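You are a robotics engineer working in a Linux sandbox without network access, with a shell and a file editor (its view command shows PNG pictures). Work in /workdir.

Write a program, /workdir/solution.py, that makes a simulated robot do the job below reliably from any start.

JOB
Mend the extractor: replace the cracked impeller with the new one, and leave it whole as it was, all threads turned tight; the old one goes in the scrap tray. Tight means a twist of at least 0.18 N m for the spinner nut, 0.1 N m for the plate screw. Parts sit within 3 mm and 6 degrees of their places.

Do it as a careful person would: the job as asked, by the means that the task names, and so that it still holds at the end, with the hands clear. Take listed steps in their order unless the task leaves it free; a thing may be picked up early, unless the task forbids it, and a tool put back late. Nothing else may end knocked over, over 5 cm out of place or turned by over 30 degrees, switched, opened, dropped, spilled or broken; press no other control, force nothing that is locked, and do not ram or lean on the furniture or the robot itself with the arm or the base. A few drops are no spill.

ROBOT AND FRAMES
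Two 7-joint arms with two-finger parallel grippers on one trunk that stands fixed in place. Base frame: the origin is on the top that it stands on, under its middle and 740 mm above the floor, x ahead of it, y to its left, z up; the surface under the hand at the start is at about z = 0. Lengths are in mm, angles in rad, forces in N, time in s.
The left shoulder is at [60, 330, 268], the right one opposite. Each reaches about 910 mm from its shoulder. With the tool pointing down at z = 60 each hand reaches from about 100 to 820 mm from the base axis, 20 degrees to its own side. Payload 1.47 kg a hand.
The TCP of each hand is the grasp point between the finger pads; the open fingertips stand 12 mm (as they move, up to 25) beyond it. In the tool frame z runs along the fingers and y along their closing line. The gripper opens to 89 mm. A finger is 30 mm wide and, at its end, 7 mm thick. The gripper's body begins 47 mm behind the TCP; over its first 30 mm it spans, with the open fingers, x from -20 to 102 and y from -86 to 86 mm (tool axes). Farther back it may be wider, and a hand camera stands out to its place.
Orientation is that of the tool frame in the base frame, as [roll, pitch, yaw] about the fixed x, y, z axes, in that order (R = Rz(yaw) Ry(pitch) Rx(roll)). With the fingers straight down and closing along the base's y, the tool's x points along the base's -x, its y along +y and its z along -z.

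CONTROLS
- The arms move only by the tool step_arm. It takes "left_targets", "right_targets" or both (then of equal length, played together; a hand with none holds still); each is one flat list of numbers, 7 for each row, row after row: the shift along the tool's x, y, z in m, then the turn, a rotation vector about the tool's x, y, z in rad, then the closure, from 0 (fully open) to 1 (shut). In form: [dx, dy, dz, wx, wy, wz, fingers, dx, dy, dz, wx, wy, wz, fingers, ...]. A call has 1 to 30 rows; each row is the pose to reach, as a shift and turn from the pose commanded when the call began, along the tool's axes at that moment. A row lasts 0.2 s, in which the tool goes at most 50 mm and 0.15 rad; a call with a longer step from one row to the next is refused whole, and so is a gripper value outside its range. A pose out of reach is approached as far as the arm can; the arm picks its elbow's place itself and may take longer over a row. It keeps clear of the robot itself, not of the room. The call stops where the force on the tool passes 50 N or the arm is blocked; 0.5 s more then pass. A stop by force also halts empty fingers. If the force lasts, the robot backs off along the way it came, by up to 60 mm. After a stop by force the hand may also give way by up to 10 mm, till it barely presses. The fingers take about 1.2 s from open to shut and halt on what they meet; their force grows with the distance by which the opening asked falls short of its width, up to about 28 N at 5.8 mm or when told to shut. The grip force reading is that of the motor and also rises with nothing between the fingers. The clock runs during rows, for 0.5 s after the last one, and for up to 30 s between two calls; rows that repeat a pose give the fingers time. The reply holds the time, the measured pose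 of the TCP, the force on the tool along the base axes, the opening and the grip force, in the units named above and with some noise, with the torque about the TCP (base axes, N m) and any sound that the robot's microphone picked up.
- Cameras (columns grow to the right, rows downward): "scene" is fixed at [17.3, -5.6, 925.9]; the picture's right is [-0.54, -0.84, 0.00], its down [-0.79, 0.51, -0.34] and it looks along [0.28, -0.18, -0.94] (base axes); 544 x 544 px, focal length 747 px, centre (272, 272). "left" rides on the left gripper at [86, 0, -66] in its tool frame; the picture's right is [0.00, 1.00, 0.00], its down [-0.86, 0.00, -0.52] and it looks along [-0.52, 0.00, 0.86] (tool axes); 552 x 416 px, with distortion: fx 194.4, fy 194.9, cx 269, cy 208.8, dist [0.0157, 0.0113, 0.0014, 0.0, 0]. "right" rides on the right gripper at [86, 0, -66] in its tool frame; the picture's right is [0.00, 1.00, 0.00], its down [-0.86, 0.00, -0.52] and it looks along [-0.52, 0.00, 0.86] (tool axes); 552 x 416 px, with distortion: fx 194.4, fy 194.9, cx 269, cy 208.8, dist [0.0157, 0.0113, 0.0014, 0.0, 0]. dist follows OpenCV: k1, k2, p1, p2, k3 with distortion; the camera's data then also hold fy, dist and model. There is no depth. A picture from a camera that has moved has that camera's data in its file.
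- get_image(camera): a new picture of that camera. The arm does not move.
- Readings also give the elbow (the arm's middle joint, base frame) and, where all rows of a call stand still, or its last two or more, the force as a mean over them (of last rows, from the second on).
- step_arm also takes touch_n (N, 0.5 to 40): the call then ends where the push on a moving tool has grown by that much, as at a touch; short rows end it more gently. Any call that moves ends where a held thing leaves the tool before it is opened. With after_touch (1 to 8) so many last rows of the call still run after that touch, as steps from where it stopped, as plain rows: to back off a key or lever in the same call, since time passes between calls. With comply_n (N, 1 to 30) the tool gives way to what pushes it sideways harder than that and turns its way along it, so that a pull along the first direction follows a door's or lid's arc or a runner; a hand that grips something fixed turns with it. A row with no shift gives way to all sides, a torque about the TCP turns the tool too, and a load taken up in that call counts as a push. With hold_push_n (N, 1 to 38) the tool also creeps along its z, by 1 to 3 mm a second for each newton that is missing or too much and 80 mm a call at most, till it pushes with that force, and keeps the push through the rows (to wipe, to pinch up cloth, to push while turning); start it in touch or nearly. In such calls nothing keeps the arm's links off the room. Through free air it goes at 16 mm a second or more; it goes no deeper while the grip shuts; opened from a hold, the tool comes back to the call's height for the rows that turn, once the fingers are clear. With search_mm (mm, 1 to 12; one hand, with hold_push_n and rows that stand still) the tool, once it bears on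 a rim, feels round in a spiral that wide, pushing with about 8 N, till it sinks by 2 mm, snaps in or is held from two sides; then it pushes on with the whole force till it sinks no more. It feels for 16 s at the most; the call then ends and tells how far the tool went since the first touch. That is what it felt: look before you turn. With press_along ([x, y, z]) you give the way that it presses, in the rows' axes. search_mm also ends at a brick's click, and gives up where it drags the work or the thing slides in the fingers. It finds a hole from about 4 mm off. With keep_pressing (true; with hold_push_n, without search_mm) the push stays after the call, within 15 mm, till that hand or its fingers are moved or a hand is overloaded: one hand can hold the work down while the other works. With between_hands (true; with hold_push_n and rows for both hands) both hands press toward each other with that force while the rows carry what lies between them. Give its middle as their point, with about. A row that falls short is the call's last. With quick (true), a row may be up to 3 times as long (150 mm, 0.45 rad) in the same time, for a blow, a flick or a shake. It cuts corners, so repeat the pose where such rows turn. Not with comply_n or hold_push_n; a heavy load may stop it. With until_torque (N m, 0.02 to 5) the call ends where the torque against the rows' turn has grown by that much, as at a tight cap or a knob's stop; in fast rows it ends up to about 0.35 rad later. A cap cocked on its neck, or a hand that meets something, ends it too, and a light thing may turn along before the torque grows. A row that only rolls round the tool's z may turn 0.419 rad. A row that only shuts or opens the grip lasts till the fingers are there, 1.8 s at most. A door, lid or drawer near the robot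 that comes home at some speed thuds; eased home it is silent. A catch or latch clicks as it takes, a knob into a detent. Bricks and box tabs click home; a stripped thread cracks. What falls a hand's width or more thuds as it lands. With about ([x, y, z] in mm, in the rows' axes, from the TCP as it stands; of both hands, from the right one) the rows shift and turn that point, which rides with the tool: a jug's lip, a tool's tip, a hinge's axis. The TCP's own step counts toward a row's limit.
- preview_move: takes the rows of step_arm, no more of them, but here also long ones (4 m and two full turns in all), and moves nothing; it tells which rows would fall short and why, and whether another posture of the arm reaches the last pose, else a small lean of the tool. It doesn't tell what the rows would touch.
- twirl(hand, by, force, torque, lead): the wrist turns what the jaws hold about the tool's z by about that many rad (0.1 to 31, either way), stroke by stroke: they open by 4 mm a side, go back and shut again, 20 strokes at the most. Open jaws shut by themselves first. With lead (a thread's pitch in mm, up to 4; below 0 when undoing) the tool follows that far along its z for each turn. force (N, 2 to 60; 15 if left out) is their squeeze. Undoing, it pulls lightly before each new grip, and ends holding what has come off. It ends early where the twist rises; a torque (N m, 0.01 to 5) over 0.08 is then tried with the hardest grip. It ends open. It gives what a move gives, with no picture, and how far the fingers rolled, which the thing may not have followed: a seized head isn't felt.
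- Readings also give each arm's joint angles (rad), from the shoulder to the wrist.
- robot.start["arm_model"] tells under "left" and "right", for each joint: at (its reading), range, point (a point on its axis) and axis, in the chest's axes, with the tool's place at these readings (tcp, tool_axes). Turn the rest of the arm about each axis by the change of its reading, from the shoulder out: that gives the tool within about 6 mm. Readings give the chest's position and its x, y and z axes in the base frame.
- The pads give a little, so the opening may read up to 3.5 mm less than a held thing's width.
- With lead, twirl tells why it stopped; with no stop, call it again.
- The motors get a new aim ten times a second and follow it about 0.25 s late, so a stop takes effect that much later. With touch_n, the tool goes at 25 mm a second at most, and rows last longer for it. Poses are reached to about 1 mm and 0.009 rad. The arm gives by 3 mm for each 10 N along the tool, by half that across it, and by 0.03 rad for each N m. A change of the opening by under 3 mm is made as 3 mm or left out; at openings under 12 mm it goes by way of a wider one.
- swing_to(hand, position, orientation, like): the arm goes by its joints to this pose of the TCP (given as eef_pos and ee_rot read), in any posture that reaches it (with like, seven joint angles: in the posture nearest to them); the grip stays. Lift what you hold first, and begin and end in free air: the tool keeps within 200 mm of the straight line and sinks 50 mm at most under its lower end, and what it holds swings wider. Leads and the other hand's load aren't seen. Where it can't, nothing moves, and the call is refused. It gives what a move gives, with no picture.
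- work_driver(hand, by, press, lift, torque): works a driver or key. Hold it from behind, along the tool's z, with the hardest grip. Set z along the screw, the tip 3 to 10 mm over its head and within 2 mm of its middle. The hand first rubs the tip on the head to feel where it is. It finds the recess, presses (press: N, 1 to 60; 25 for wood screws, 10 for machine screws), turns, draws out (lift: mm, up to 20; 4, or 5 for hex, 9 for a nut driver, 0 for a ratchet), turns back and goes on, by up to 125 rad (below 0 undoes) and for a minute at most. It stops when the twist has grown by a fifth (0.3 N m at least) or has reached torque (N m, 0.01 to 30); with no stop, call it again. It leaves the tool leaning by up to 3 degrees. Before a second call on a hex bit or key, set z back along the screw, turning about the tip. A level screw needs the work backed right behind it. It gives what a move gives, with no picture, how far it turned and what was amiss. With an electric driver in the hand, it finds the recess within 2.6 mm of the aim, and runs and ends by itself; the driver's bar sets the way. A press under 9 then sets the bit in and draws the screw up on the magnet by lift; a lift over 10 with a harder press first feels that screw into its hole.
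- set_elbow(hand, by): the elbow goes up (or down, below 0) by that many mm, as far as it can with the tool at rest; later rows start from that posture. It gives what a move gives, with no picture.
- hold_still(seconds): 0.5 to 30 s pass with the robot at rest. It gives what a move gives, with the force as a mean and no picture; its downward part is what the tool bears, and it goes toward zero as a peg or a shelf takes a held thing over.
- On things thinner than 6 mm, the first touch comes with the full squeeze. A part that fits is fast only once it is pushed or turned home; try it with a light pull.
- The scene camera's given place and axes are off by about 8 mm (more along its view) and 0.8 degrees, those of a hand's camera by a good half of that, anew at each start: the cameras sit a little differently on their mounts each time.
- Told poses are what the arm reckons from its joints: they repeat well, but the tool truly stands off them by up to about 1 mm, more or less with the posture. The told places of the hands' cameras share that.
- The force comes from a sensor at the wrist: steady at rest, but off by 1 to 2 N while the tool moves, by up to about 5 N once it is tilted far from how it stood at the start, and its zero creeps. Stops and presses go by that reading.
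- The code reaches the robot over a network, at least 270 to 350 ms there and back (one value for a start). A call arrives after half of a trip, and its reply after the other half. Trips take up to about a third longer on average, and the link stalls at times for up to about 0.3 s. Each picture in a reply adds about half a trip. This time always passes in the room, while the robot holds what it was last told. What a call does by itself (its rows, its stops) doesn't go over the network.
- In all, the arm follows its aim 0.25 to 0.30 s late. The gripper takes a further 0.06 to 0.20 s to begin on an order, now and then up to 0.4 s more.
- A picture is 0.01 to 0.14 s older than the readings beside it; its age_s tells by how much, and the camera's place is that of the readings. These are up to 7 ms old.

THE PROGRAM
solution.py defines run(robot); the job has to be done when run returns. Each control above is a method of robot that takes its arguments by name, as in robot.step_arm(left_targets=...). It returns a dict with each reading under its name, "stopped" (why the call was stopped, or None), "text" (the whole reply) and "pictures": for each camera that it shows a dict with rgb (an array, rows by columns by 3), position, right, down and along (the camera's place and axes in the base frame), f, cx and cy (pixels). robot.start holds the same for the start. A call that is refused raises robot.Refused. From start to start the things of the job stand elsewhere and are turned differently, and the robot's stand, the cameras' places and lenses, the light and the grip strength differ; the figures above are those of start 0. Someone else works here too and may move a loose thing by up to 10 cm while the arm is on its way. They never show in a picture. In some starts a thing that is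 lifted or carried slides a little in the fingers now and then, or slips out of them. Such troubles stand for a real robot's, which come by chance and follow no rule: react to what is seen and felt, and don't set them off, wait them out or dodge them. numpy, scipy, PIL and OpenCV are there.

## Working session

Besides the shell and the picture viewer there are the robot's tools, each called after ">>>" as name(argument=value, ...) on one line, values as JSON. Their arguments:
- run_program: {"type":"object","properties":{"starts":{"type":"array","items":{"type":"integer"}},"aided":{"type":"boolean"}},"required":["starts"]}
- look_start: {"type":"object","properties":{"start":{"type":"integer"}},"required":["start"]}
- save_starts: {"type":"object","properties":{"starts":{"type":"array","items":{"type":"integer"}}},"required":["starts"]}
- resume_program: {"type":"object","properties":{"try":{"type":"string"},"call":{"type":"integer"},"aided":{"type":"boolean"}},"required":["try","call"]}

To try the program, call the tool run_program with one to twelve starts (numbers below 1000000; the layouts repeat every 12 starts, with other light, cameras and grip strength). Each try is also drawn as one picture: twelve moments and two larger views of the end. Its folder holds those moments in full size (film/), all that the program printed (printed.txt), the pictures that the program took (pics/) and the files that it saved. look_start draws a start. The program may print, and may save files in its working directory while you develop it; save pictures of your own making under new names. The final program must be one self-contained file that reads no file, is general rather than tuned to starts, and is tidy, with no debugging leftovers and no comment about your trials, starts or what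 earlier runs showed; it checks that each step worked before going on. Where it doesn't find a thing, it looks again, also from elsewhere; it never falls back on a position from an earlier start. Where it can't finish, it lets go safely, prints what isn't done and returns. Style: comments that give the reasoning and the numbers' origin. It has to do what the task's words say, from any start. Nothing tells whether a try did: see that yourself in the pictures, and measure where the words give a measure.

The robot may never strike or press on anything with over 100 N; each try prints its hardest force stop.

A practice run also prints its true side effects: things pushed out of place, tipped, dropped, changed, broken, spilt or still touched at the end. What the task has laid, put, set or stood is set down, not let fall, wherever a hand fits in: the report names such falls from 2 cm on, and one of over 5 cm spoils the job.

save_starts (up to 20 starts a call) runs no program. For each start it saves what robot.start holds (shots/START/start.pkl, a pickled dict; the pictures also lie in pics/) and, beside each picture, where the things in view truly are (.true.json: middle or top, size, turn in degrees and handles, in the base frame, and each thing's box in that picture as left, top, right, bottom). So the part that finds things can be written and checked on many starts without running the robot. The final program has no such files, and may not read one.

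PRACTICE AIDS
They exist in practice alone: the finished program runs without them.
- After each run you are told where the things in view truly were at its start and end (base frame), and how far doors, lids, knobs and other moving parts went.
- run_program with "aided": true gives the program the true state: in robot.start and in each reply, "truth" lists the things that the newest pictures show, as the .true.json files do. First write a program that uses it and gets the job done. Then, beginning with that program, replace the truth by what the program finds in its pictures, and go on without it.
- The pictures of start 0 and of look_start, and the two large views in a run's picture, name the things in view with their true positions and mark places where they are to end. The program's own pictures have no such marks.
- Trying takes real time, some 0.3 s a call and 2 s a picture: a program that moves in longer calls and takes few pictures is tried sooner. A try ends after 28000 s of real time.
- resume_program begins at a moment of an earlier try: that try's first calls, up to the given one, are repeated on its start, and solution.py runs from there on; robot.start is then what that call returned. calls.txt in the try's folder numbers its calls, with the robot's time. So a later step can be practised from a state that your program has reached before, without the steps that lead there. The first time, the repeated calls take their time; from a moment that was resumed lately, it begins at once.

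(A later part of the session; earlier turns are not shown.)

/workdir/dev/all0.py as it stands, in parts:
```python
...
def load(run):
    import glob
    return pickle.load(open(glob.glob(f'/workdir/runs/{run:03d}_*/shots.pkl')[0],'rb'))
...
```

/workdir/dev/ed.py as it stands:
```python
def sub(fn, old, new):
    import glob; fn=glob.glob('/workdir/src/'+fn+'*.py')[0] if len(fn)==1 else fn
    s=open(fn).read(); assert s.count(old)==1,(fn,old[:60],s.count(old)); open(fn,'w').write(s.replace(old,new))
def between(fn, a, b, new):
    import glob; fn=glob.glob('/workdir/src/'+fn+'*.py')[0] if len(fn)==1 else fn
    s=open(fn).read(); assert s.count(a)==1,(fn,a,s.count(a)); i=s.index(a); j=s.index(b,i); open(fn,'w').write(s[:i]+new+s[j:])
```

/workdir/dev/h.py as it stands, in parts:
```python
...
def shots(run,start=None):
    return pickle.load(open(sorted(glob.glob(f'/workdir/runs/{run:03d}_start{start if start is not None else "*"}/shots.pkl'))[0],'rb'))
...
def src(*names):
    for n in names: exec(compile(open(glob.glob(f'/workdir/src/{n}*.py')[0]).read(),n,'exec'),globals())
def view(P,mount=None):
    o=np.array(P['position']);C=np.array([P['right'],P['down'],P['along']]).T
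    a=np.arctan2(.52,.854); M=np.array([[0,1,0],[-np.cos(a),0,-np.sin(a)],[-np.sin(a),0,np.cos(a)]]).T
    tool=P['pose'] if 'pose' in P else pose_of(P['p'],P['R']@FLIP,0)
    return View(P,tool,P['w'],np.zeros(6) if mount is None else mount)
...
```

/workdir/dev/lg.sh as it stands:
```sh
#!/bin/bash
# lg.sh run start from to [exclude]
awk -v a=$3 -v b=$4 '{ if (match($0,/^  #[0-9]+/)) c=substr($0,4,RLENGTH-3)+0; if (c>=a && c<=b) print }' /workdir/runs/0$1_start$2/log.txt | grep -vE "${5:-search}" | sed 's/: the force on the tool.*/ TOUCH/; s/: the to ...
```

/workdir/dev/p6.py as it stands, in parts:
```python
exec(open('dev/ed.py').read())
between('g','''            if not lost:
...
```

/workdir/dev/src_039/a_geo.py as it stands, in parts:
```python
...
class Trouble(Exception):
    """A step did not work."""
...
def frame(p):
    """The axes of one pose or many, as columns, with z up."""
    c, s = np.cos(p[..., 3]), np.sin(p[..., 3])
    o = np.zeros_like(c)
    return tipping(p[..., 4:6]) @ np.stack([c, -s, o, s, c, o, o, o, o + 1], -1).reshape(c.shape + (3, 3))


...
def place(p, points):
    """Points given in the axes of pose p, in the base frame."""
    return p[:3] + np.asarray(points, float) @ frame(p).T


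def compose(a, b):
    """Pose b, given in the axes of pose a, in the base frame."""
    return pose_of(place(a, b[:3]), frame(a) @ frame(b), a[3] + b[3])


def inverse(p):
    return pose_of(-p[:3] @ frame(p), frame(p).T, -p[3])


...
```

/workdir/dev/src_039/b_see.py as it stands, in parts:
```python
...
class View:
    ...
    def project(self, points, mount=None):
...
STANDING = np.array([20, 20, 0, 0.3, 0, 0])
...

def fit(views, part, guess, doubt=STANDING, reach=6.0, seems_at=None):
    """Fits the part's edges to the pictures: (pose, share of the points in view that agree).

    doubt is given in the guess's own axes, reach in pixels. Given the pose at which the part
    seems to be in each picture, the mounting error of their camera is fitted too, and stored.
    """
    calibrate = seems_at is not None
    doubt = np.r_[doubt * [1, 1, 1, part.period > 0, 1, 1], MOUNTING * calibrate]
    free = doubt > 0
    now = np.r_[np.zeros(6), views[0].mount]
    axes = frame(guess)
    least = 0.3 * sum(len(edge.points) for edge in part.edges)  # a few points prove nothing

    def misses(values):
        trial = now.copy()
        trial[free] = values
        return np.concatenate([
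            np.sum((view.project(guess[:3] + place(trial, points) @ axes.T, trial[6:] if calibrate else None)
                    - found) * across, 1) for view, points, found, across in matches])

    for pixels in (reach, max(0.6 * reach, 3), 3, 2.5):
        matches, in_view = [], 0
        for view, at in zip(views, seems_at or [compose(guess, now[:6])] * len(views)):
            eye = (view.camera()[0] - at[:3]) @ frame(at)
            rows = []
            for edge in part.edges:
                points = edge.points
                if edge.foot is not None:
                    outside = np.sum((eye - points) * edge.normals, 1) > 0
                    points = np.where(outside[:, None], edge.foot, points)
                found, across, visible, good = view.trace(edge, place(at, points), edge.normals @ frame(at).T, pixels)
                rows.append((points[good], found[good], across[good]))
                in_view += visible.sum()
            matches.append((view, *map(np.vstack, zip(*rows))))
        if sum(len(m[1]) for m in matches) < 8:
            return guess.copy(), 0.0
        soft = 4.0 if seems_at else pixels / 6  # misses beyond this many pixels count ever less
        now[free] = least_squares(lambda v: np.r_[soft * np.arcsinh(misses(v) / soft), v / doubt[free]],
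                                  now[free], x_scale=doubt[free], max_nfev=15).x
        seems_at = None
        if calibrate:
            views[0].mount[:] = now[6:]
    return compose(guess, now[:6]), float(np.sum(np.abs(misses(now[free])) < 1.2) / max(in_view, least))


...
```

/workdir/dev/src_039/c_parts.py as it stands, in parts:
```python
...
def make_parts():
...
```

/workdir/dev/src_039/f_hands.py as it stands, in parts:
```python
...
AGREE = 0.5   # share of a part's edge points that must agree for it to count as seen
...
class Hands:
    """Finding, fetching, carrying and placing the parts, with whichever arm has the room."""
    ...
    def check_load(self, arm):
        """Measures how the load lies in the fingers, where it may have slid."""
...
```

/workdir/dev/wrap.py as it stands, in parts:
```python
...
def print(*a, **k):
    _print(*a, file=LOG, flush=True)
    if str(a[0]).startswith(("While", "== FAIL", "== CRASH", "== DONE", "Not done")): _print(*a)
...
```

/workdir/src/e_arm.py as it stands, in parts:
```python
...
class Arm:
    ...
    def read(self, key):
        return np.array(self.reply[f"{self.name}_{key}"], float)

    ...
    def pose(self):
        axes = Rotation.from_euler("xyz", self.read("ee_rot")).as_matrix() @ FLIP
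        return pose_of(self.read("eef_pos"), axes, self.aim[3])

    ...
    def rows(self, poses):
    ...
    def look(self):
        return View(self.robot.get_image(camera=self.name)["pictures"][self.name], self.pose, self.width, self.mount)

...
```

```bash
cd /workdir; dev/lg.sh 39 75 1205 1240 "search|travel|screws" | cut -c1-150 | head -40; dev/lg.sh 35 48 380 392 "search|travel" | cut -c1-150; grep -h "fit.* driver" runs/039_start77/log.txt | head -4 | cut -c1-170
```

```text
#1205 t2527 r release n5 (59.6 -457.4 246.0 y-60.5 l7.7,-13.7) F[-0.4 0.5 -0.5] Mz-0.01 w54.8 
== STEP 10 snapping on the grille at call 1205 cpu 32
fit[61] housing x1 (191.0 -130.9 0.0 y276.1 l0.0,0.0) share 0.08 moved 6.3 err [37.96 -3.86] dyaw 34.1 true z [0.0, 62.0] tilt 0
fit[61] housing x1 (152.5 -127.1 0.0 y241.7 l0.0,0.0) share 1.00 moved 1.2 err [-0.51 -0.04] dyaw -0.3 true z [0.0, 62.0] tilt 0
fit[62] grille x1 (400.5 79.9 0.0 y-101.2 l0.0,0.0) share 0.92 moved 0.1 err [-1.54 0.93] dyaw -0.2 true z [0.0, 32.0] tilt 0
fit[62] grille x1 (400.5 79.9 0.0 y-101.2 l0.0,0.0) share 0.92 moved 0.1 err [-1.54 0.93] dyaw -0.2 true z [0.0, 32.0] tilt 0
#1212 t2541 r align n3 (400.0 80.5 109.1 y79.1 l0.2,-0.0) F[-0.4 0.7 -0.2] Mz0.01 w61.4 
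#1213 t2542 r align n3 (399.6 80.4 109.1 y78.6 l-0.1,0.3) F[-0.3 0.7 -0.3] Mz0.00 w61.4 
#1214 t2544 r align n3 (400.5 79.9 108.6 y78.6 l-0.1,0.3) F[-0.4 0.6 -0.3] Mz0.01 w61.4 
#1215 t2548 r fetch n14 t5 (401.2 79.6 42.4 y78.6 l-0.1,0.3) F[-0.3 0.4 -0.2] Mz0.01 w61.4 
#1216 t2550 r grip n1 (401.1 79.7 42.7 y78.6 l-0.1,0.3) F[-0.3 0.6 0.4] Mz0.00 w42.2 
#1217 t2553 r lift n10 t7 (400.3 79.6 66.9 y78.6 l-0.1,0.3) F[-0.4 0.7 -0.2] Mz0.01 w23.7 row 10 : the held thing left the tool; the commanded 
While snapping on the grille: right hand: stopped in row 10 : the held thing left the tool; the commanded pose is now the measured one.
#1218 t2554 l free_hands n1 (300.6 329.7 390.6 y-25.9 l0.1,-0.1) F[0.4 0.1 0.1] Mz0.00 w88.8 
#1219 t2555 r free_hands n1 (400.4 79.7 66.9 y78.6 l-0.1,0.3) F[-0.4 0.8 -0.2] Mz0.01 w0.0 
#1220 t2558 r free_hands n9 (400.0 79.3 153.1 y78.6 l-0.1,0.3) F[-0.2 0.6 -0.4] Mz0.00 w0.0 
#1221 t2560 r grip n1 (400.1 79.3 153.1 y78.6 l-0.1,0.3) F[-0.2 0.6 -0.5] Mz0.00 w62.2 
fit[63] grille x1 (399.1 81.3 0.4 y78.7 l0.3,0.2) share 0.92 moved 1.4 err [-0.77 0.37] dyaw -0.3 true z [0.0, 32.0] tilt 0
fit[63] grille x1 (408.4 96.3 50.9 y79.0 l0.3,1.9) share 0.32 moved 6.8 err [ 8.54 15.77] dyaw 0.0 true z [0.0, 32.0] tilt 0
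fit[63] grille x1 (395.6 121.4 65.0 y79.0 l-2.4,0.8) share 0.33 moved 3.6 err [-5.11 40.65] dyaw -0.0 true z [0.0, 32.0] tilt 0
fit[64] housing x1 (152.0 -127.2 0.0 y241.6 l0.0,0.0) share 1.00 moved 0.5 err [-0.96 -0.2 ] dyaw -0.4 true z [0.0, 62.0] tilt 0
fit[64] housing x1 (152.0 -127.2 0.0 y241.6 l0.0,0.0) share 1.00 moved 0.5 err [-0.96 -0.2 ] dyaw -0.4 true z [0.0, 62.0] tilt 0
fit[65] grille x1 (398.7 81.3 0.0 y-101.3 l0.0,0.0) share 0.94 moved 0.5 err [-1.31 0.25] dyaw -0.3 true z [0.0, 32.0] tilt 0
fit[65] grille x1 (398.7 81.3 0.0 y-101.3 l0.0,0.0) share 0.94 moved 0.5 err [-1.31 0.25] dyaw -0.3 true z [0.0, 32.0] tilt 0
#1231 t2576 r align n3 (398.7 81.2 108.9 y78.8 l0.1,-0.1) F[-0.3 0.6 -0.3] Mz0.01 w62.2 
#1232 t2580 r fetch n14 t5 (398.7 81.5 42.8 y78.8 l0.1,-0.1) F[-0.2 0.6 -0.2] Mz0.01 w62.2 
#1233 t2582 r grip n1 (398.8 81.3 42.7 y78.8 l0.1,-0.1) F[-0.2 0.7 -0.2] Mz0.01 w0.0 
#1234 t2584 r grip n1 (398.8 81.4 42.8 y78.8 l0.1,-0.1) F[-0.2 0.8 -0.4] Mz0.01 w62.5 
#1235 t2586 r fetch n7 (398.5 81.7 108.9 y78.8 l0.1,-0.1) F[-0.3 0.8 -0.4] Mz0.00 w62.5 
fit[66] grille x1 (400.2 88.2 0.0 y-95.0 l0.0,0.0) share 0.06 moved 7.1 err [ 62.2 -60.8] dyaw 6.0 true z [0.0, 32.0] tilt 0
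fit[66] grille x1 (337.4 149.2 0.0 y-101.1 l0.0,0.0) share 0.81 moved 1.3 err [-0.57 0.21] dyaw -0.1 true z [0.0, 32.0] tilt 0
fit[67] grille x1 (337.1 150.0 0.0 y-101.1 l0.0,0.0) share 0.93 moved 0.8 err [-0.87 0.98] dyaw -0.1 true z [0.0, 32.0] tilt 0
fit[67] grille x1 (337.1 150.0 0.0 y-101.1 l0.0,0.0) share 0.93 moved 0.8 err [-0.87 0.98] dyaw -0.1 true z [0.0, 32.0] tilt 0
screws [([233.0, -111.0, 57.0], [48.0, 66.0], 0), ([208.0, -230.0, 57.0], [48.0, 66.0], 0)]
fit[52] housing x1 (221.1 -170.2 0.0 y258.0 l0.0,0.0) share 0.55 moved 0.4 err [-0.31 0.29] dyaw -0.0 true z [0.0, 62.0] tilt 0
fit[52] housing x1 (221.1 -170.2 0.0 y258.0 l0.0,0.0) share 0.55 moved 2.4 err [-0.31 0.29] dyaw -0.0 true z [0.0, 62.0] tilt 0
#384 t769 l align n3 (221.2 -169.8 138.3 y-57.0 l0.2,0.1) F[1.4 0.4 0.3] Mz0.00 w88.7 
#385 t773 l fetch n14 t5 (221.4 -169.8 72.8 y-57.0 l0.2,0.1) F[1.4 0.2 0.3] Mz0.00 w88.7 
#386 t775 l grip n1 (221.1 -170.2 73.4 y-57.0 l0.2,0.2) F[0.8 0.3 2.9] Mz-0.01 w81.9 
#387 t777 l lift n10 t7 (221.5 -170.6 86.4 y-57.0 l-0.2,0.1) F[1.3 0.5 0.3] Mz0.00 w13.6 row 6 : the held thing left the tool; the commanded p 
While taking off the plate: left hand: stopped in row 6 : the held thing left the tool; the commanded pose is now the measured one.
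#388 t778 l free_hands n1 (221.5 -170.5 86.4 y-56.9 l-0.1,0.0) F[1.4 0.3 0.5] Mz0.00 w0.0 
#389 t779 r free_hands n1 (298.6 -328.7 390.6 y25.7 l0.1,0.1) F[ 0. -0.3 0.7] Mz-0.03 w54.7 
#390 t782 l free_hands n7 (221.3 -170.3 152.6 y-56.9 l-0.1,0.2) F[1.1 0.3 0.1] Mz-0.01 w0.0 
While freeing the hands: the left hand has no way back to its rest.
== FAILED taking off the plate
    fit[19] driver x1 (208.7 -68.3 78.1 y-75.0 l0.1,-0.2) share 0.00 moved 0.0 err [ 3.92 21.34] dyaw 27.0 true z [55.0, 263.0] tilt 83
    fit[19] driver x1 (207.1 -62.5 78.1 y-75.0 l0.1,-0.2) share 0.00 moved 0.0 err [ 2.37 27.14] dyaw 27.0 true z [55.0, 263.0] tilt 83
    fit[19] driver x1 (210.2 -74.1 78.1 y-75.0 l0.1,-0.2) share 0.00 moved 0.0 err [ 5.47 15.54] dyaw 27.0 true z [55.0, 263.0] tilt 83
    fit[23] driver x1 (229.3 -272.6 99.7 y-4.9 l-0.1,0.1) share 0.00 moved 0.0 err [-17.87  10.58] dyaw 26.1 true z [77.0, 285.0] tilt 83
```

```bash
cd /workdir; python3 - <<'P'
exec(open('dev/ed.py').read())
sub('b','''def fit(views, part, guess, doubt=STANDING, reach=6.0, seems_at=None):
    """Fits the part's edges to the pictures: (pose, share of the points in view that agree).

    doubt is given in the guess's own axes, reach in pixels. Given the pose at which the part
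    seems to be in each picture, the mounting error of their camera is fitted too, and stored.
    """''','''def fit(views, part, guess, doubt=STANDING, reach=6.0, seems_at=None, turn=0.0):
    """Fits the part's edges to the pictures: (pose, share of the points in view that agree).

    doubt is given in the guess's own axes, turned by turn; reach in pixels. Given the pose at which
    the part seems to be in each picture, the mounting error of their camera is fitted too, and stored.
    """''')
sub('b','''    axes = frame(guess)
    least''','''    pivot, back = guess + [0, 0, 0, turn, 0, 0], pose((0, 0), 0, -turn)
    axes = frame(pivot)
    least''')
sub('b','''seems_at or [compose(guess, now[:6])] * len(views)):''','''seems_at or [compose(compose(pivot, now[:6]), back)] * len(views)):''')
sub('b','''                rows.append((points[good], found[good], across[good]))''','''                rows.append((place(back, points[good]), found[good], across[good]))''')
sub('b','''    return compose(guess, now[:6]), float(np.sum(np.abs(misses(now[free])) < 1.2) / max(in_view, least))''',
'''    agreeing = np.sum(np.abs(misses(now[free])) < 1.2)
    return compose(compose(pivot, now[:6]), back), float(agreeing / max(in_view, least))''')
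P
cat > dev/e49.py <<'P'
exec(open('/workdir/dev/h.py').read()); src('a','b','c')
parts={p.name:p for p in make_parts()}
TN={"grille":"fan grille","plate":"inlet plate","nut":"spinner nut","old impeller":"cracked impeller","new impeller":"new impeller","driver":"cross screwdriver"}
want=sys.argv[1]
for f in sorted(glob.glob('/workdir/runs/03[69]_start*/shots.pkl')+glob.glob('/workdir/runs/041_start*/shots.pkl')):
    S=pickle.load(open(f,'rb'))
    for k,P in enumerate(S):
        if P['who'][-1]=='check_load' and P['load']==want:
            part=parts[want]; v=view(P,P['mount']); held=P['held']; exp=compose(v.tool,held)
            t=[t for t in P['truth'] if t['name']==TN[want] and 'centre' in t]
            if not t: continue
            t=t[0]; out=''
            for play in (part.play, part.play*[1,1,1,1,0,0]):
                p,s=fit([v],part,exp,play,10,turn=-held[3]); d=compose(inverse(v.tool),p)-held
                mid=place(p,(0,0,part.height/2))
                out+=' | d%s l%s s%.2f e%s'%(np.round(d[:3],1),np.round(np.degrees(d[4:]),1),s,np.round(mid-t['centre'],1))
            print(f[14:25],k,'tilt',t['tilt'],'h%.0f'%(np.ptp(t['foot_top_z'])-part.height),out)
P
python3 dev/e49.py plate; python3 dev/e49.py grille | head -30
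```

```text
039_start72 27 tilt 0 h0  | d[ 1.2  0.9 -2.2] l[0. 0.] s0.92 e[-1.4  0.4 -1.9] | d[ 1.2  0.9 -2.2] l[-0.  0.] s0.92 e[-1.4  0.4 -1.9]
039_start72 43 tilt 0 h0  | d[-1.5  0.6 -1.7] l[-0.2 -0.1] s0.90 e[-1.   1.9 -1.1] | d[-1.5  0.6 -1.9] l[-0. -0.] s0.90 e[-1.   1.9 -1.3]
039_start74 27 tilt 0 h1  | d[-0.2 -0.7 -2.6] l[ 0.3 -0.1] s0.90 e[-1.3 -0.7 -1.9] | d[-0.3 -0.6 -2.3] l[-0. -0.] s0.92 e[-1.4 -0.8 -1.6]
039_start74 41 tilt 0 h1  | d[ 0.6 -0.6 -1.5] l[-0.2 -0. ] s0.92 e[-0.4 -1.5 -1.6] | d[ 0.7 -0.6 -1.7] l[0. 0.] s0.92 e[-0.4 -1.4 -1.8]
039_start75 30 tilt 0 h1  | d[ 0.7  0.8 -1.5] l[-0.1  0.1] s0.94 e[ 0.1  0.7 -1.7] | d[ 0.7  0.8 -1.6] l[0. 0.] s0.94 e[ 0.1  0.7 -1.9]
039_start75 47 tilt 0 h1  | d[-0.7  1.1 -2.1] l[0.3 0. ] s0.92 e[-0.   1.3 -1.6] | d[-0.7  1.1 -1.8] l[ 0. -0.] s0.92 e[-0.1  1.3 -1.3]
039_start76 27 tilt 0 h0  | d[-2.1  0.2 -1.3] l[-0.1  0.1] s0.93 e[-0.4 -1.8 -0.6] | d[-2.1  0.1 -1.4] l[ 0. -0.] s0.93 e[-0.3 -1.8 -0.7]
039_start76 41 tilt 0 h0  | d[ 1.5 -0.7 -1.3] l[-0.1 -0.1] s0.94 e[-0.8 -0.7 -1.2] | d[ 1.5 -0.7 -1.4] l[0. 0.] s0.94 e[-0.8 -0.8 -1.3]
039_start78 27 tilt 0 h0  | d[-0.8 -0.  -2.2] l[-0.2 -0. ] s0.92 e[-1.6  1.3 -1.1] | d[-0.8 -0.  -2.4] l[-0.  0.] s0.92 e[-1.5  1.2 -1.3]
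039_start78 42 tilt 0 h0  | d[ 0.   0.3 -1.2] l[0. 0.] s0.92 e[-1.7 -0.3 -0.8] | d[ 0.   0.3 -1.1] l[-0. -0.] s0.92 e[-1.7 -0.3 -0.7]
039_start79 33 tilt 0 h1  | d[ 1.2  0.5 -1.9] l[0.3 0. ] s0.94 e[-1.3 -0.1 -1.5] | d[ 1.1  0.5 -1.7] l[ 0. -0.] s0.94 e[-1.4 -0.2 -1.3]
039_start79 47 tilt 0 h1  | d[-1.1 -0.1 -2.3] l[ 0.1 -0.3] s0.94 e[-1.4  1.5 -1.1] | d[-1.1 -0.1 -2.2] l[-0.  0.] s0.94 e[-1.3  1.6 -1. ]
039_start80 27 tilt 0 h0  | d[ 0.5 -0.4 -1.6] l[0.  0.1] s0.93 e[-0.7 -0.2 -1.1] | d[ 0.5 -0.4 -1.6] l[0. 0.] s0.93 e[-0.7 -0.2 -1.1]
039_start80 42 tilt 0 h1  | d[-0.7 -0.5 -2.4] l[0.3 0.1] s0.93 e[ 0.6 -0.5 -1.8] | d[-0.9 -0.6 -2.1] l[-0. -0.] s0.92 e[ 0.6 -0.7 -1.5]
039_start81 52 tilt 4 h16  | d[-1.5 -0.5 -1.5] l[ 4.  -0.2] s0.92 e[-0.8 -2.4 -1.5] | d[-3.4 -0.3  3.4] l[0. 0.] s0.64 e[-1.9 -4.5  3.4]
039_start82 37 tilt 5 h20  | d[ 1.6 -0.6  2.5] l[-5.1 -0. ] s0.73 e[-2.3  0.7  2. ] | d[ 3.6 -0.7 -2.1] l[ 0. -0.] s0.52 e[-0.1 -1.  -2.6]
039_start82 38 tilt 5 h16  | d[-0.2 -0.1 -0.4] l[-0.  0.] s0.75 e[-1.4 -0.7 -0.1] | d[-0.2 -0.1 -0.3] l[0. 0.] s0.75 e[-1.5 -0.7  0. ]
039_start82 39 tilt 4 h16  | d[-0.7 -0.4  0.2] l[0.4 0. ] s0.79 e[-1.  -2.2 -0.5] | d[-0.9 -0.4  0.6] l[-0.  0.] s0.79 e[-1.2 -2.2 -0.2]
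041_start88 46 tilt 5 h19  | d[ 3.4 -0.1 -1.8] l[-5.3 -0.1] s0.94 e[-0.7 -0.9 -2. ] | d[ 4.4 -0.  -2.4] l[-0. -0.] s0.56 e[-0.7  0.7 -2.6]
041_start89 46 tilt 0 h1  | d[ 0.1 -0.3 -1. ] l[-0.   0.1] s0.93 e[-0.8  0.9 -1.4] | d[ 0.1 -0.3 -1. ] l[-0.  0.] s0.93 e[-0.8  0.9 -1.4]
041_start92 46 tilt 0 h0  | d[-1.7 -0.5 -1.4] l[0.1 0.2] s0.92 e[-0.8 -0.9 -0.9] | d[-1.7 -0.5 -1.2] l[ 0. -0.] s0.90 e[-0.9 -1.  -0.7]
036_start60 15 tilt 0 h0  | d[-0.6  0.2 -0.8] l[0.3 0. ] s0.82 e[-0.3  0.4 -0.1] | d[-0.5  0.2 -0.8] l[-0.  0.] s0.79 e[-0.3  0.4 -0.1]
036_start61 15 tilt 0 h1  | d[-1.2  0.3 -2.3] l[2. 0.] s0.69 e[ 0.1 -0.1  0.6] | d[-0.3  0.3 -2.9] l[ 0. -0.] s0.83 e[ 0.3 -0.4  0. ]
036_start62 15 tilt 0 h0  | d[ 0.6  0.6 -0.5] l[0.2 0.1] s0.83 e[ 0.1  0.5 -0. ] | d[ 0.7  0.6 -0.5] l[-0. -0.] s0.82 e[ 0.1  0.5 -0. ]
036_start63 15 tilt 0 h0  | d[-0.5 -0.2  0.3] l[0. 0.] s0.82 e[0.3 0.6 0.3] | d[-0.5 -0.2  0.3] l[-0.  0.] s0.82 e[0.3 0.6 0.3]
036_start64 15 tilt 0 h0  | d[0.  0.  0.3] l[ 0.3 -0.1] s0.80 e[-0.1 -0.2  0.5] | d[0.2 0.  0.2] l[-0. -0.] s0.76 e[-0.1 -0.1  0.4]
036_start65 15 tilt 0 h0  | d[-1.8  0.5  0.4] l[4.8 0. ] s0.67 e[-0.2  1.1  1.5] | d[ 0.3  0.4 -0.8] l[ 0. -0.] s0.78 e[0.1 0.4 0.3]
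036_start66 15 tilt 0 h1  | d[-0.4  0.4 -0.9] l[0.2 0. ] s0.79 e[-0.1 -0.7  0.4] | d[-0.3  0.4 -0.8] l[-0.  0.] s0.78 e[-0.1 -0.7  0.5]
036_start67 15 tilt 0 h1  | d[-1.4 -0.9 -0.4] l[0.2 0. ] s0.82 e[-0.8 -0.8  0.5] | d[-1.3 -0.9 -0.4] l[-0. -0.] s0.82 e[-0.8 -0.8  0.5]
036_start68 15 tilt 0 h0  | d[ 0.1 -0.3  0.2] l[0.3 0.1] s0.81 e[ 0.2  0.1 -0.3] | d[ 0.3 -0.3  0.3] l[-0.  0.] s0.81 e[ 0.2  0.1 -0.2]
036_start69 15 tilt 0 h1  | d[-1.1 -1.5 -0.2] l[0.2 0.1] s0.83 e[-0.1 -1.8  0.9] | d[-1.  -1.6 -0.2] l[0. 0.] s0.85 e[-0.  -1.9  0.9]
036_start71 15 tilt 0 h0  | d[-1.1 -0.3  0.8] l[4.9 0. ] s0.63 e[-0.9 -1.4  1.3] | d[ 1.1 -0.5 -0.6] l[0. 0.] s0.84 e[-0.5 -0.7 -0. ]
039_start72 15 tilt 0 h0  | d[-1.8  0.8  0.9] l[ 4.3 -0. ] s0.65 e[-1.1  2.2  2.3] | d[ 0.1  0.9 -0.8] l[0. 0.] s0.75 e[-0.5  1.9  0.6]
039_start73 15 tilt 0 h1  | d[-0.4  0.1  1.1] l[0.8 0.1] s0.84 e[-0.9  0.8 -0.1] | d[-0.1  0.1  0.8] l[0. 0.] s0.69 e[-0.8  0.6 -0.4]
039_start74 15 tilt 0 h1  | d[-1.3  0.2 -0.6] l[0.2 0.1] s0.82 e[-1.5 -0.1  0.8] | d[-1.2  0.1 -0.6] l[-0. -0.] s0.82 e[-1.5 -0.2  0.8]
039_start74 55 tilt 0 h0  | d[-1.3 -0.8  0.9] l[4.5 0. ] s0.61 e[-1.2  0.8  1.3] | d[ 0.6 -0.8 -0.7] l[ 0. -0.] s0.78 e[-1.2  0.3 -0.3]
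039_start75 15 tilt 0 h0  | d[-0.4  0.7  0.1] l[-0.1  0. ] s0.86 e[-1.8  0.8  0.7] | d[-0.5  0.7  0.1] l[ 0. -0.] s0.86 e[-1.8  0.7  0.7]
039_start75 68 tilt 1 h2  | d[-0.4  0.3  1.5] l[-0. -0.] s0.82 e[-0.5  0.2  0.4] | d[-0.4  0.3  1.5] l[-0. -0.] s0.83 e[-0.5  0.2  0.4]
039_start76 15 tilt 0 h0  | d[ 0.1 -0.8 -0.1] l[0.3 0. ] s0.82 e[1.2 0.8 0.3] | d[ 0.2 -0.8 -0.1] l[-0. -0.] s0.81 e[1.3 0.8 0.3]
039_start77 15 tilt 0 h1  | d[ 0.7  0.6 -0.1] l[0.3 0. ] s0.80 e[ 0.5 -0.1  0.6] | d[ 0.9  0.6 -0.1] l[-0. -0.] s0.80 e[ 0.5 -0.2  0.6]
039_start78 15 tilt 0 h1  | d[-0.1  0.7 -0. ] l[0.2 0.1] s0.81 e[-0.5 -0.1  0.6] | d[0.  0.8 0. ] l[-0.  0.] s0.78 e[-0.5 -0.1  0.6]
039_start79 15 tilt 0 h0  | d[0.5 0.2 0.3] l[ 0. -0.] s0.78 e[-1.4  0.1  0.2] | d[0.5 0.2 0.3] l[-0. -0.] s0.78 e[-1.4  0.2  0.2]
039_start79 65 tilt 0 h0  | d[-2.6 -0.3 -3.6] l[5.4 0. ] s0.60 e[-0.1  1.7  1.9] | d[-0.6 -0.4 -5.5] l[-0.  0.] s0.82 e[-0.3  1.3  0.1]
039_start80 15 tilt 0 h-1  | d[-0.1 -0.3  0.4] l[0.2 0. ] s0.86 e[ 1.  -0.2 -0.5] | d[-0.  -0.3  0.4] l[-0. -0.] s0.86 e[ 1.  -0.1 -0.5]
039_start80 56 tilt 0 h1  | d[-0.7 -0.1  1. ] l[4.2 0. ] s0.63 e[-0.2 -0.4  1.3] | d[ 1.3 -0.  -0.3] l[ 0. -0.] s0.77 e[ 0.4 -0.1 -0.2]
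039_start81 15 tilt 0 h0  | d[-1.6 -0.9 -0.3] l[0.3 0. ] s0.83 e[-0.6 -1.1 -0.2] | d[-1.5 -0.9 -0.4] l[-0. -0.] s0.82 e[-0.5 -1.1 -0.3]
039_start82 15 tilt 1 h1  | d[ 0.2 -0.1 -7.2] l[-0.2  0. ] s0.79 e[-0.1 -0.2  0.5] | d[ 0.1 -0.  -7.2] l[ 0. -0.] s0.79 e[-0.1 -0.2  0.5]
039_start83 15 tilt 0 h0  | d[-0.1  0.2 -1. ] l[0.2 0. ] s0.82 e[ 0.8  0.4 -0.4] | d[ 0.   0.2 -0.9] l[-0. -0.] s0.82 e[ 0.8  0.5 -0.3]
041_start84 15 tilt 0 h1  | d[-0.9 -0.1 -0.1] l[0. 0.] s0.79 e[-0.6  1.3 -0.4] | d[-0.9 -0.1 -0.1] l[-0.  0.] s0.79 e[-0.6  1.3 -0.4]
041_start85 15 tilt 0 h0  | d[-1.6  0.2  0.9] l[ 4.3 -0. ] s0.66 e[-0.1  0.5  1.9] | d[ 0.3  0.1 -0.5] l[-0. -0.] s0.81 e[ 0.2 -0.2  0.6]
041_start88 15 tilt 0 h0  | d[-1.5  0.1  0.9] l[ 3.7 -0. ] s0.66 e[ 0.  -1.5  1.4] | d[-0.  -0.  -0.6] l[-0.  0.] s0.80 e[ 0.1 -1.1 -0.1]
```

```bash
cd /workdir; python3 - <<'P'
exec(open('dev/ed.py').read())
between('f','    def check_load(self','    # ------------------------------------------------------------------------------ gripping','''    def check_load(self, arm):
        """Measures how the load lies in the fingers, where it may have slid."""
        part, view = arm.load, arm.look()
        expected = compose(view.tool, arm.held)

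        def merit(result):  # of two fits that are about as good, the one that moved less
            moved = result[0] - expected
            return result[1] - 0.02 * min(np.linalg.norm(moved[:3]), 6) - np.hypot(*moved[4:])

        slides = [(0, 0), (-6, 0), (6, 0), (0, -6)] + [(0, z) for z in (6, -12, -18, -24) if part is self.driver]
        found, share = max((fit([view], part, compose(view.tool, arm.held + [x, 0, z, 0, 0, 0]), play, 10, turn=-arm.held[3])
                            for x, z in slides for play in (part.play * [1, 1, 1, 1, 0, 0], part.play)), key=merit)
        if abs(arm.width - part.grip_width) > 4 or share < 0.4:
            raise Trouble(f"the {part.name} is not in the hand as it should be")
        arm.held = compose(inverse(view.tool), found)

''')
P
cat > dev/e50.py <<'P'
exec(open('/workdir/dev/h.py').read()); src('a','b','c','d','e','f')
import types
parts={p.name:p for p in make_parts()}
TN={"grille":"fan grille","plate":"inlet plate","nut":"spinner nut","old impeller":"cracked impeller","new impeller":"new impeller","driver":"cross screwdriver"}
want=sys.argv[1]; E=[]
for f in sorted(glob.glob('/workdir/runs/039_start*/shots.pkl')+glob.glob('/workdir/runs/041_start*/shots.pkl')):
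    S=pickle.load(open(f,'rb'))
    for k,P in enumerate(S):
        if P['who'][-1]=='check_load' and P['load']==want:
            part=parts[want]; v=view(P,P['mount']); held=P['held']
            t=[t for t in P['truth'] if t['name']==TN[want] and 'centre' in t]
            if not t: continue
            t=t[0]; arm=types.SimpleNamespace(load=part,look=lambda:v,held=held.copy(),width=P['w']); me=types.SimpleNamespace(driver=parts['driver'])
            t0=time.process_time()
            try: Hands.check_load(me,arm)
            except Trouble: print(f[14:25],k,'FAIL',t['foot_top_z'],compose(v.tool,held)[2]); continue
            p=compose(v.tool,arm.held); d=arm.held-held; mid=place(p,(0,0,part.height/2))
            e=mid-t['centre']
            if want=='driver': e=np.r_[0,0,p[2]-t['foot_top_z'][0]]
            E.append(np.r_[e,np.degrees(d[4:]),time.process_time()-t0])
            if np.abs(e).max()>3 or np.abs(d[:3]).max()>5 and want!='driver' or abs(d[2])>4 or np.degrees(np.abs(d[4:]).max())>2.5: print(f[14:25],k,'tilt',t['tilt'],'d',np.round(d[:3],1),np.round(np.degrees(d[4:]),1),'e',np.round(e,1))
print(want,len(E),np.mean(E,0),np.std(E,0))
P
for w in driver grille plate nut "old impeller" "new impeller"; do python3 dev/e50.py "$w"; done
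```

```text
039_start75 24 tilt 88 d [-0.8 -0.2 -0.8] [-1.4 -0. ] e [ 0.   0.  -4.1]
039_start75 53 tilt 89 d [-2.3  0.4 -2.2] [-1.9  0.1] e [ 0.   0.  -5.1]
039_start75 56 tilt 87 d [-0.7  0.1  0.3] [-1.3  0. ] e [ 0.   0.  -3.5]
039_start77 19 FAIL [55.0, 263.0] 78.10159413928338
039_start77 23 FAIL [77.0, 285.0] 99.70056214231224
039_start77 25 FAIL [78.0, 285.0] 100.00037420631588
039_start77 27 FAIL [78.0, 286.0] 100.50037420631588
039_start79 53 tilt 87 d [ 0.2 -0.1  0.8] [-1.3 -0. ] e [ 0.   0.  -3.6]
039_start79 58 tilt 87 d [-1.1  0.   0.3] [-0.8 -0. ] e [ 0.   0.  -4.2]
039_start79 61 tilt 86 d [11.  -0.7  1.2] [-3.4 -0.1] e [0.  0.  0.1]
039_start80 49 tilt 90 d [-6.3 -0.7 -6.4] [0. 0.] e [ 0.   0.  -7.2]
039_start81 65 tilt 87 d [-1.3 -0.9  0.9] [-0.5 -0.2] e [ 0.   0.  -3.5]
039_start82 21 tilt 88 d [-1.4  0.1 -0.4] [-1.5  0. ] e [ 0.   0.  -3.3]
039_start82 24 tilt 88 d [-0.8 -0.2 -0.7] [-2.2 -0. ] e [ 0.   0.  -4.7]
041_start88 43 tilt 87 d [-6.4  0.7 -6.9] [ 0. -0.] e [ 0.   0.  -6.2]
driver 150 [ 0.    0.   -1.03 -0.12 -0.    0.51] [0.   0.   1.38 0.56 0.04 0.07]
039_start79 65 tilt 0 d [-0.6 -0.4 -5.5] [-0.  0.] e [-0.3  1.3  0.1]
039_start82 15 tilt 1 d [ 0.1 -0.  -7.2] [ 0. -0.] e [-0.1 -0.2  0.5]
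grille 22 [-0.28  0.19  0.15  0.17  0.01  0.37] [0.78 0.71 0.42 0.22 0.03 0.02]
039_start81 52 tilt 4 d [-1.6 -0.5 -1.4] [ 4.  -0.2] e [-0.8 -2.4 -1.4]
039_start82 37 tilt 5 d [ 2.7 -0.6 -1.8] [-5.5  0. ] e [-1.4  0.  -2.3]
041_start88 46 tilt 5 d [ 3.4 -0.1 -1.8] [-5.3 -0.1] e [-0.7 -0.9 -2. ]
plate 21 [-0.89 -0.23 -1.28 -0.33  0.    0.24] [0.58 1.19 0.55 1.85 0.07 0.05]
039_start74 29 tilt 0 d [-6.  -0.5 -5.8] [0. 0.] e [-2.6 -5.4 -5.7]
039_start78 29 tilt 0 d [-4.6  0.3 -5.9] [0. 0.] e [-1.8 -4.7 -5.2]
nut 14 [-0.02 -0.36 -0.96 -0.    0.    0.19] [1.18 2.11 1.87 0.   0.   0.02]
039_start72 32 tilt 1 d [ 5.6 -0.9  2.4] [0. 0.] e [-1.3  3.1  1.6]
old impeller 7 [ 0.65  0.01  0.8   0.24 -0.    0.2 ] [1.02 1.54 0.91 0.58 0.   0.02]
new impeller 7 [ 0.12  0.27 -0.19 -0.22  0.01  0.19] [0.5  0.45 0.46 0.35 0.01 0.03]
```

```bash
cd /workdir; python3 - <<'P'
exec(open('dev/ed.py').read())
between('f','        slides = [(0, 0), (-6, 0)','        if abs(arm.width - part.grip_width) > 4 or share < 0.4:','''        # A slide down the fingers looks much like one toward the camera, so it is the last thing tried.
        for slides in ([(0, 0), (-6, 0), (6, 0)], [(x, z) for x in (0, -6, 6) for z in (0, 6, -6, -12, -18)]):
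            guesses = [compose(view.tool, arm.held + [x, 0, z, 0, 0, 0]) for x, z in slides]
            found, share = max((fit([view], part, guess, play, 10, turn=-arm.held[3]) for guess in guesses
                                for play in (part.play * [1, 1, 1, 1, 0, 0], part.play)), key=merit)
            if share > AGREE:
                break
''')
P
for w in driver nut "old impeller"; do python3 dev/e50.py "$w"; done; grep -h "fit.* nut" runs/039_start7[48]/log.txt | cut -c1-150 | head -12
```

```text
039_start75 24 tilt 88 d [-0.8 -0.2 -0.8] [-1.4 -0. ] e [ 0.   0.  -4.1]
039_start75 53 tilt 89 d [-3.9  0.2 -1.8] [-0.7  0. ] e [ 0.   0.  -4.1]
039_start75 56 tilt 87 d [-0.7  0.1  0.3] [-1.3  0. ] e [ 0.   0.  -3.5]
039_start77 19 FAIL [55.0, 263.0] 78.10159413928338
039_start77 23 FAIL [77.0, 285.0] 99.70056214231224
039_start77 25 FAIL [78.0, 285.0] 100.00037420631588
039_start77 27 FAIL [78.0, 286.0] 100.50037420631588
039_start79 53 tilt 87 d [ 0.2 -0.1  0.8] [-1.3 -0. ] e [ 0.   0.  -3.6]
039_start79 58 tilt 87 d [-1.1  0.   0.3] [-0.8 -0. ] e [ 0.   0.  -4.2]
039_start79 61 tilt 86 d [11.  -0.7  1.2] [-3.4 -0.1] e [0.  0.  0.1]
039_start80 49 tilt 90 d [-6.3 -0.7 -6.4] [0. 0.] e [ 0.   0.  -7.2]
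039_start81 65 tilt 87 d [-1.3 -0.9  0.9] [-0.5 -0.2] e [ 0.   0.  -3.5]
039_start82 21 tilt 88 d [-1.4  0.1 -0.4] [-1.5  0. ] e [ 0.   0.  -3.3]
039_start82 24 tilt 88 d [-1.9 -0.2 -0.5] [-1.5 -0. ] e [ 0.   0.  -4.1]
driver 150 [ 0.    0.   -0.98 -0.1  -0.    0.24] [0.   0.   1.3  0.56 0.04 0.03]
nut 14 [ 0.27  0.29 -0.16 -0.    0.    0.14] [0.86 0.97 0.35 0.   0.   0.02]
039_start72 32 tilt 1 d [ 5.6 -0.9  2.4] [0. 0.] e [-1.3  3.1  1.6]
old impeller 7 [ 0.65  0.01  0.8   0.24 -0.    0.13] [1.02 1.54 0.91 0.58 0.   0.01]
    fit[29] nut x1 (280.9 38.9 77.9 y59.5 l0.1,-0.2) share 0.83 moved 1.5 err [ 0.94 -1.18] dyaw 0.0 true z [78.0, 98.0] tilt 0
    fit[29] nut x1 (280.8 38.7 77.8 y59.5 l0.1,-0.2) share 0.89 moved 5.5 err [ 0.83 -1.31] dyaw 0.0 true z [78.0, 98.0] tilt 0
    fit[29] nut x1 (281.2 38.9 78.0 y59.5 l0.1,-0.2) share 0.85 moved 6.5 err [ 1.18 -1.09] dyaw 0.0 true z [78.0, 98.0] tilt 0
    fit[36] nut x1 (279.4 40.0 0.0 y59.1 l0.0,0.0) share 0.92 moved 0.9 err [ 0.39 -0.96] dyaw 0.0 true z [0.0, 20.0] tilt 0
    fit[36] nut x1 (279.4 40.0 0.0 y59.1 l0.0,0.0) share 0.92 moved 2.0 err [ 0.39 -0.96] dyaw 0.0 true z [0.0, 20.0] tilt 0
    fit[38] nut x1 (173.9 -98.0 77.5 y198.4 l-0.2,0.3) share 0.83 moved 1.0 err [-1.14  0.09] dyaw 0.0 true z [77.0, 98.0] tilt 0
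    fit[38] nut x1 (174.1 -97.9 77.4 y198.4 l-0.2,0.3) share 0.94 moved 6.5 err [-0.9   0.12] dyaw 0.0 true z [77.0, 98.0] tilt 0
    fit[38] nut x1 (173.6 -98.0 77.6 y198.4 l-0.2,0.3) share 0.83 moved 5.0 err [-1.39  0.02] dyaw 0.0 true z [77.0, 98.0] tilt 0
    fit[29] nut x1 (178.8 120.2 77.4 y75.1 l0.3,0.2) share 0.79 moved 1.0 err [-1.19  0.19] dyaw 0.0 true z [77.0, 98.0] tilt 0
    fit[29] nut x1 (178.8 120.0 77.3 y75.1 l0.3,0.2) share 0.74 moved 6.1 err [-1.16  0.04] dyaw 0.0 true z [77.0, 98.0] tilt 0
    fit[29] nut x1 (178.6 120.6 77.4 y75.1 l0.3,0.2) share 0.74 moved 5.5 err [-1.34  0.64] dyaw 0.0 true z [77.0, 98.0] tilt 0
    fit[36] nut x1 (179.9 120.2 0.0 y75.1 l0.0,0.0) share 1.00 moved 0.4 err [-1.12  0.25] dyaw 0.0 true z [0.0, 20.0] tilt 0
```

```bash
cd /workdir; python3 - <<'P'
exec(open('dev/ed.py').read())
sub('b','seems_at=None, turn=0.0):','seems_at=None, about=np.zeros(6)):')
sub('b','''    doubt is given in the guess's own axes, turned by turn; reach in pixels. Given the pose at which
    the part seems to be in each picture, the mounting error of their camera is fitted too, and stored.''',
'''    doubt is given for the pose about in the part's axes, reach in pixels. Given the pose at which the
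    part seems to be in each picture, the mounting error of their camera is fitted too, and stored.''')
sub('b','pivot, back = guess + [0, 0, 0, turn, 0, 0], pose((0, 0), 0, -turn)','pivot, back = compose(guess, about), inverse(about)')
sub('b','view.project(guess[:3] + place(trial, points) @ axes.T','view.project(pivot[:3] + place(trial, points) @ axes.T')
sub('f','''        expected = compose(view.tool, arm.held)

        def merit(result):  # of two fits that are about as good, the one that moved less
            moved = result[0] - expected
''','''        grip = pose((0, 0), part.grip_height, -arm.held[3])

        def merit(result):  # of two fits that are about as good, the one that moved less
            moved = compose(result[0], grip) - compose(compose(view.tool, arm.held), grip)
''')
sub('f','play, 10, turn=-arm.held[3])','play, 10, about=grip)')
P
for w in driver grille plate nut "old impeller" "new impeller"; do python3 dev/e50.py "$w"; done
```

```text
039_start77 19 tilt 83 d [ 36.5   0.  -13.7] [-9.7 -0. ] e [0.  0.  9.2]
039_start77 23 tilt 83 d [ 36.3   0.  -13.9] [-9.7 -0. ] e [0.  0.  8.9]
039_start77 25 tilt 83 d [ 36.1   0.  -13.9] [-9.5 -0. ] e [0.  0.  8.1]
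039_start77 27 tilt 83 d [ 36.4  -0.2 -13.8] [-9.7  0. ] e [0.  0.  8.8]
039_start79 61 tilt 86 d [11.8 -1.   0.4] [-3.9  0.1] e [ 0.   0.  -0.7]
039_start80 49 tilt 90 d [-8.9 -0.3 -1.2] [2.8 0. ] e [ 0.  0. -2.]
039_start81 24 tilt 87 d [ 2.6 -0.3  0.7] [-2.7  0. ] e [ 0.   0.  -3.6]
039_start81 65 tilt 87 d [-1.9 -1.2  1.4] [-0. -0.] e [ 0.  0. -3.]
039_start82 24 tilt 88 d [-4.2 -0.1  0. ] [-0. -0.] e [ 0.  0. -3.]
041_start88 43 tilt 87 d [-7.7  1.2  0.4] [ 2.6 -0.1] e [0. 0. 1.]
driver 154 [ 0.    0.   -0.25  0.   -0.    0.23] [0.   0.   1.81 1.71 0.03 0.03]
039_start79 65 tilt 0 d [-0.6 -0.4 -5.5] [-0.  0.] e [-0.3  1.3  0.1]
039_start82 15 tilt 1 d [ 0.1 -0.  -7.2] [ 0. -0.] e [-0.1 -0.2  0.5]
grille 22 [-0.28  0.18  0.15  0.13  0.02  0.3 ] [0.78 0.71 0.41 0.22 0.03 0.02]
039_start81 52 tilt 4 d [-1.6 -0.5 -1.2] [ 3.9 -0.1] e [-0.8 -2.5 -1.2]
039_start82 37 tilt 5 d [ 2.7 -0.6 -1.8] [-5.5  0.1] e [-1.4  0.  -2.3]
041_start88 46 tilt 5 d [ 3.4 -0.1 -1.8] [-5.3 -0.1] e [-0.7 -0.9 -2. ]
plate 21 [-0.88 -0.24 -1.28 -0.32  0.01  0.18] [0.58 1.2  0.54 1.84 0.06 0.03]
nut 14 [ 0.27  0.29 -0.16 -0.    0.    0.14] [0.86 0.97 0.35 0.   0.   0.02]
039_start72 32 tilt 1 d [ 5.6 -0.9  2.4] [0. 0.] e [-1.3  3.1  1.6]
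old impeller 7 [0.68 0.05 0.84 0.18 0.   0.13] [1.   1.52 0.83 0.56 0.   0.02]
new impeller 7 [ 0.15  0.31 -0.14 -0.24  0.    0.15] [0.54 0.48 0.43 0.38 0.   0.03]
```

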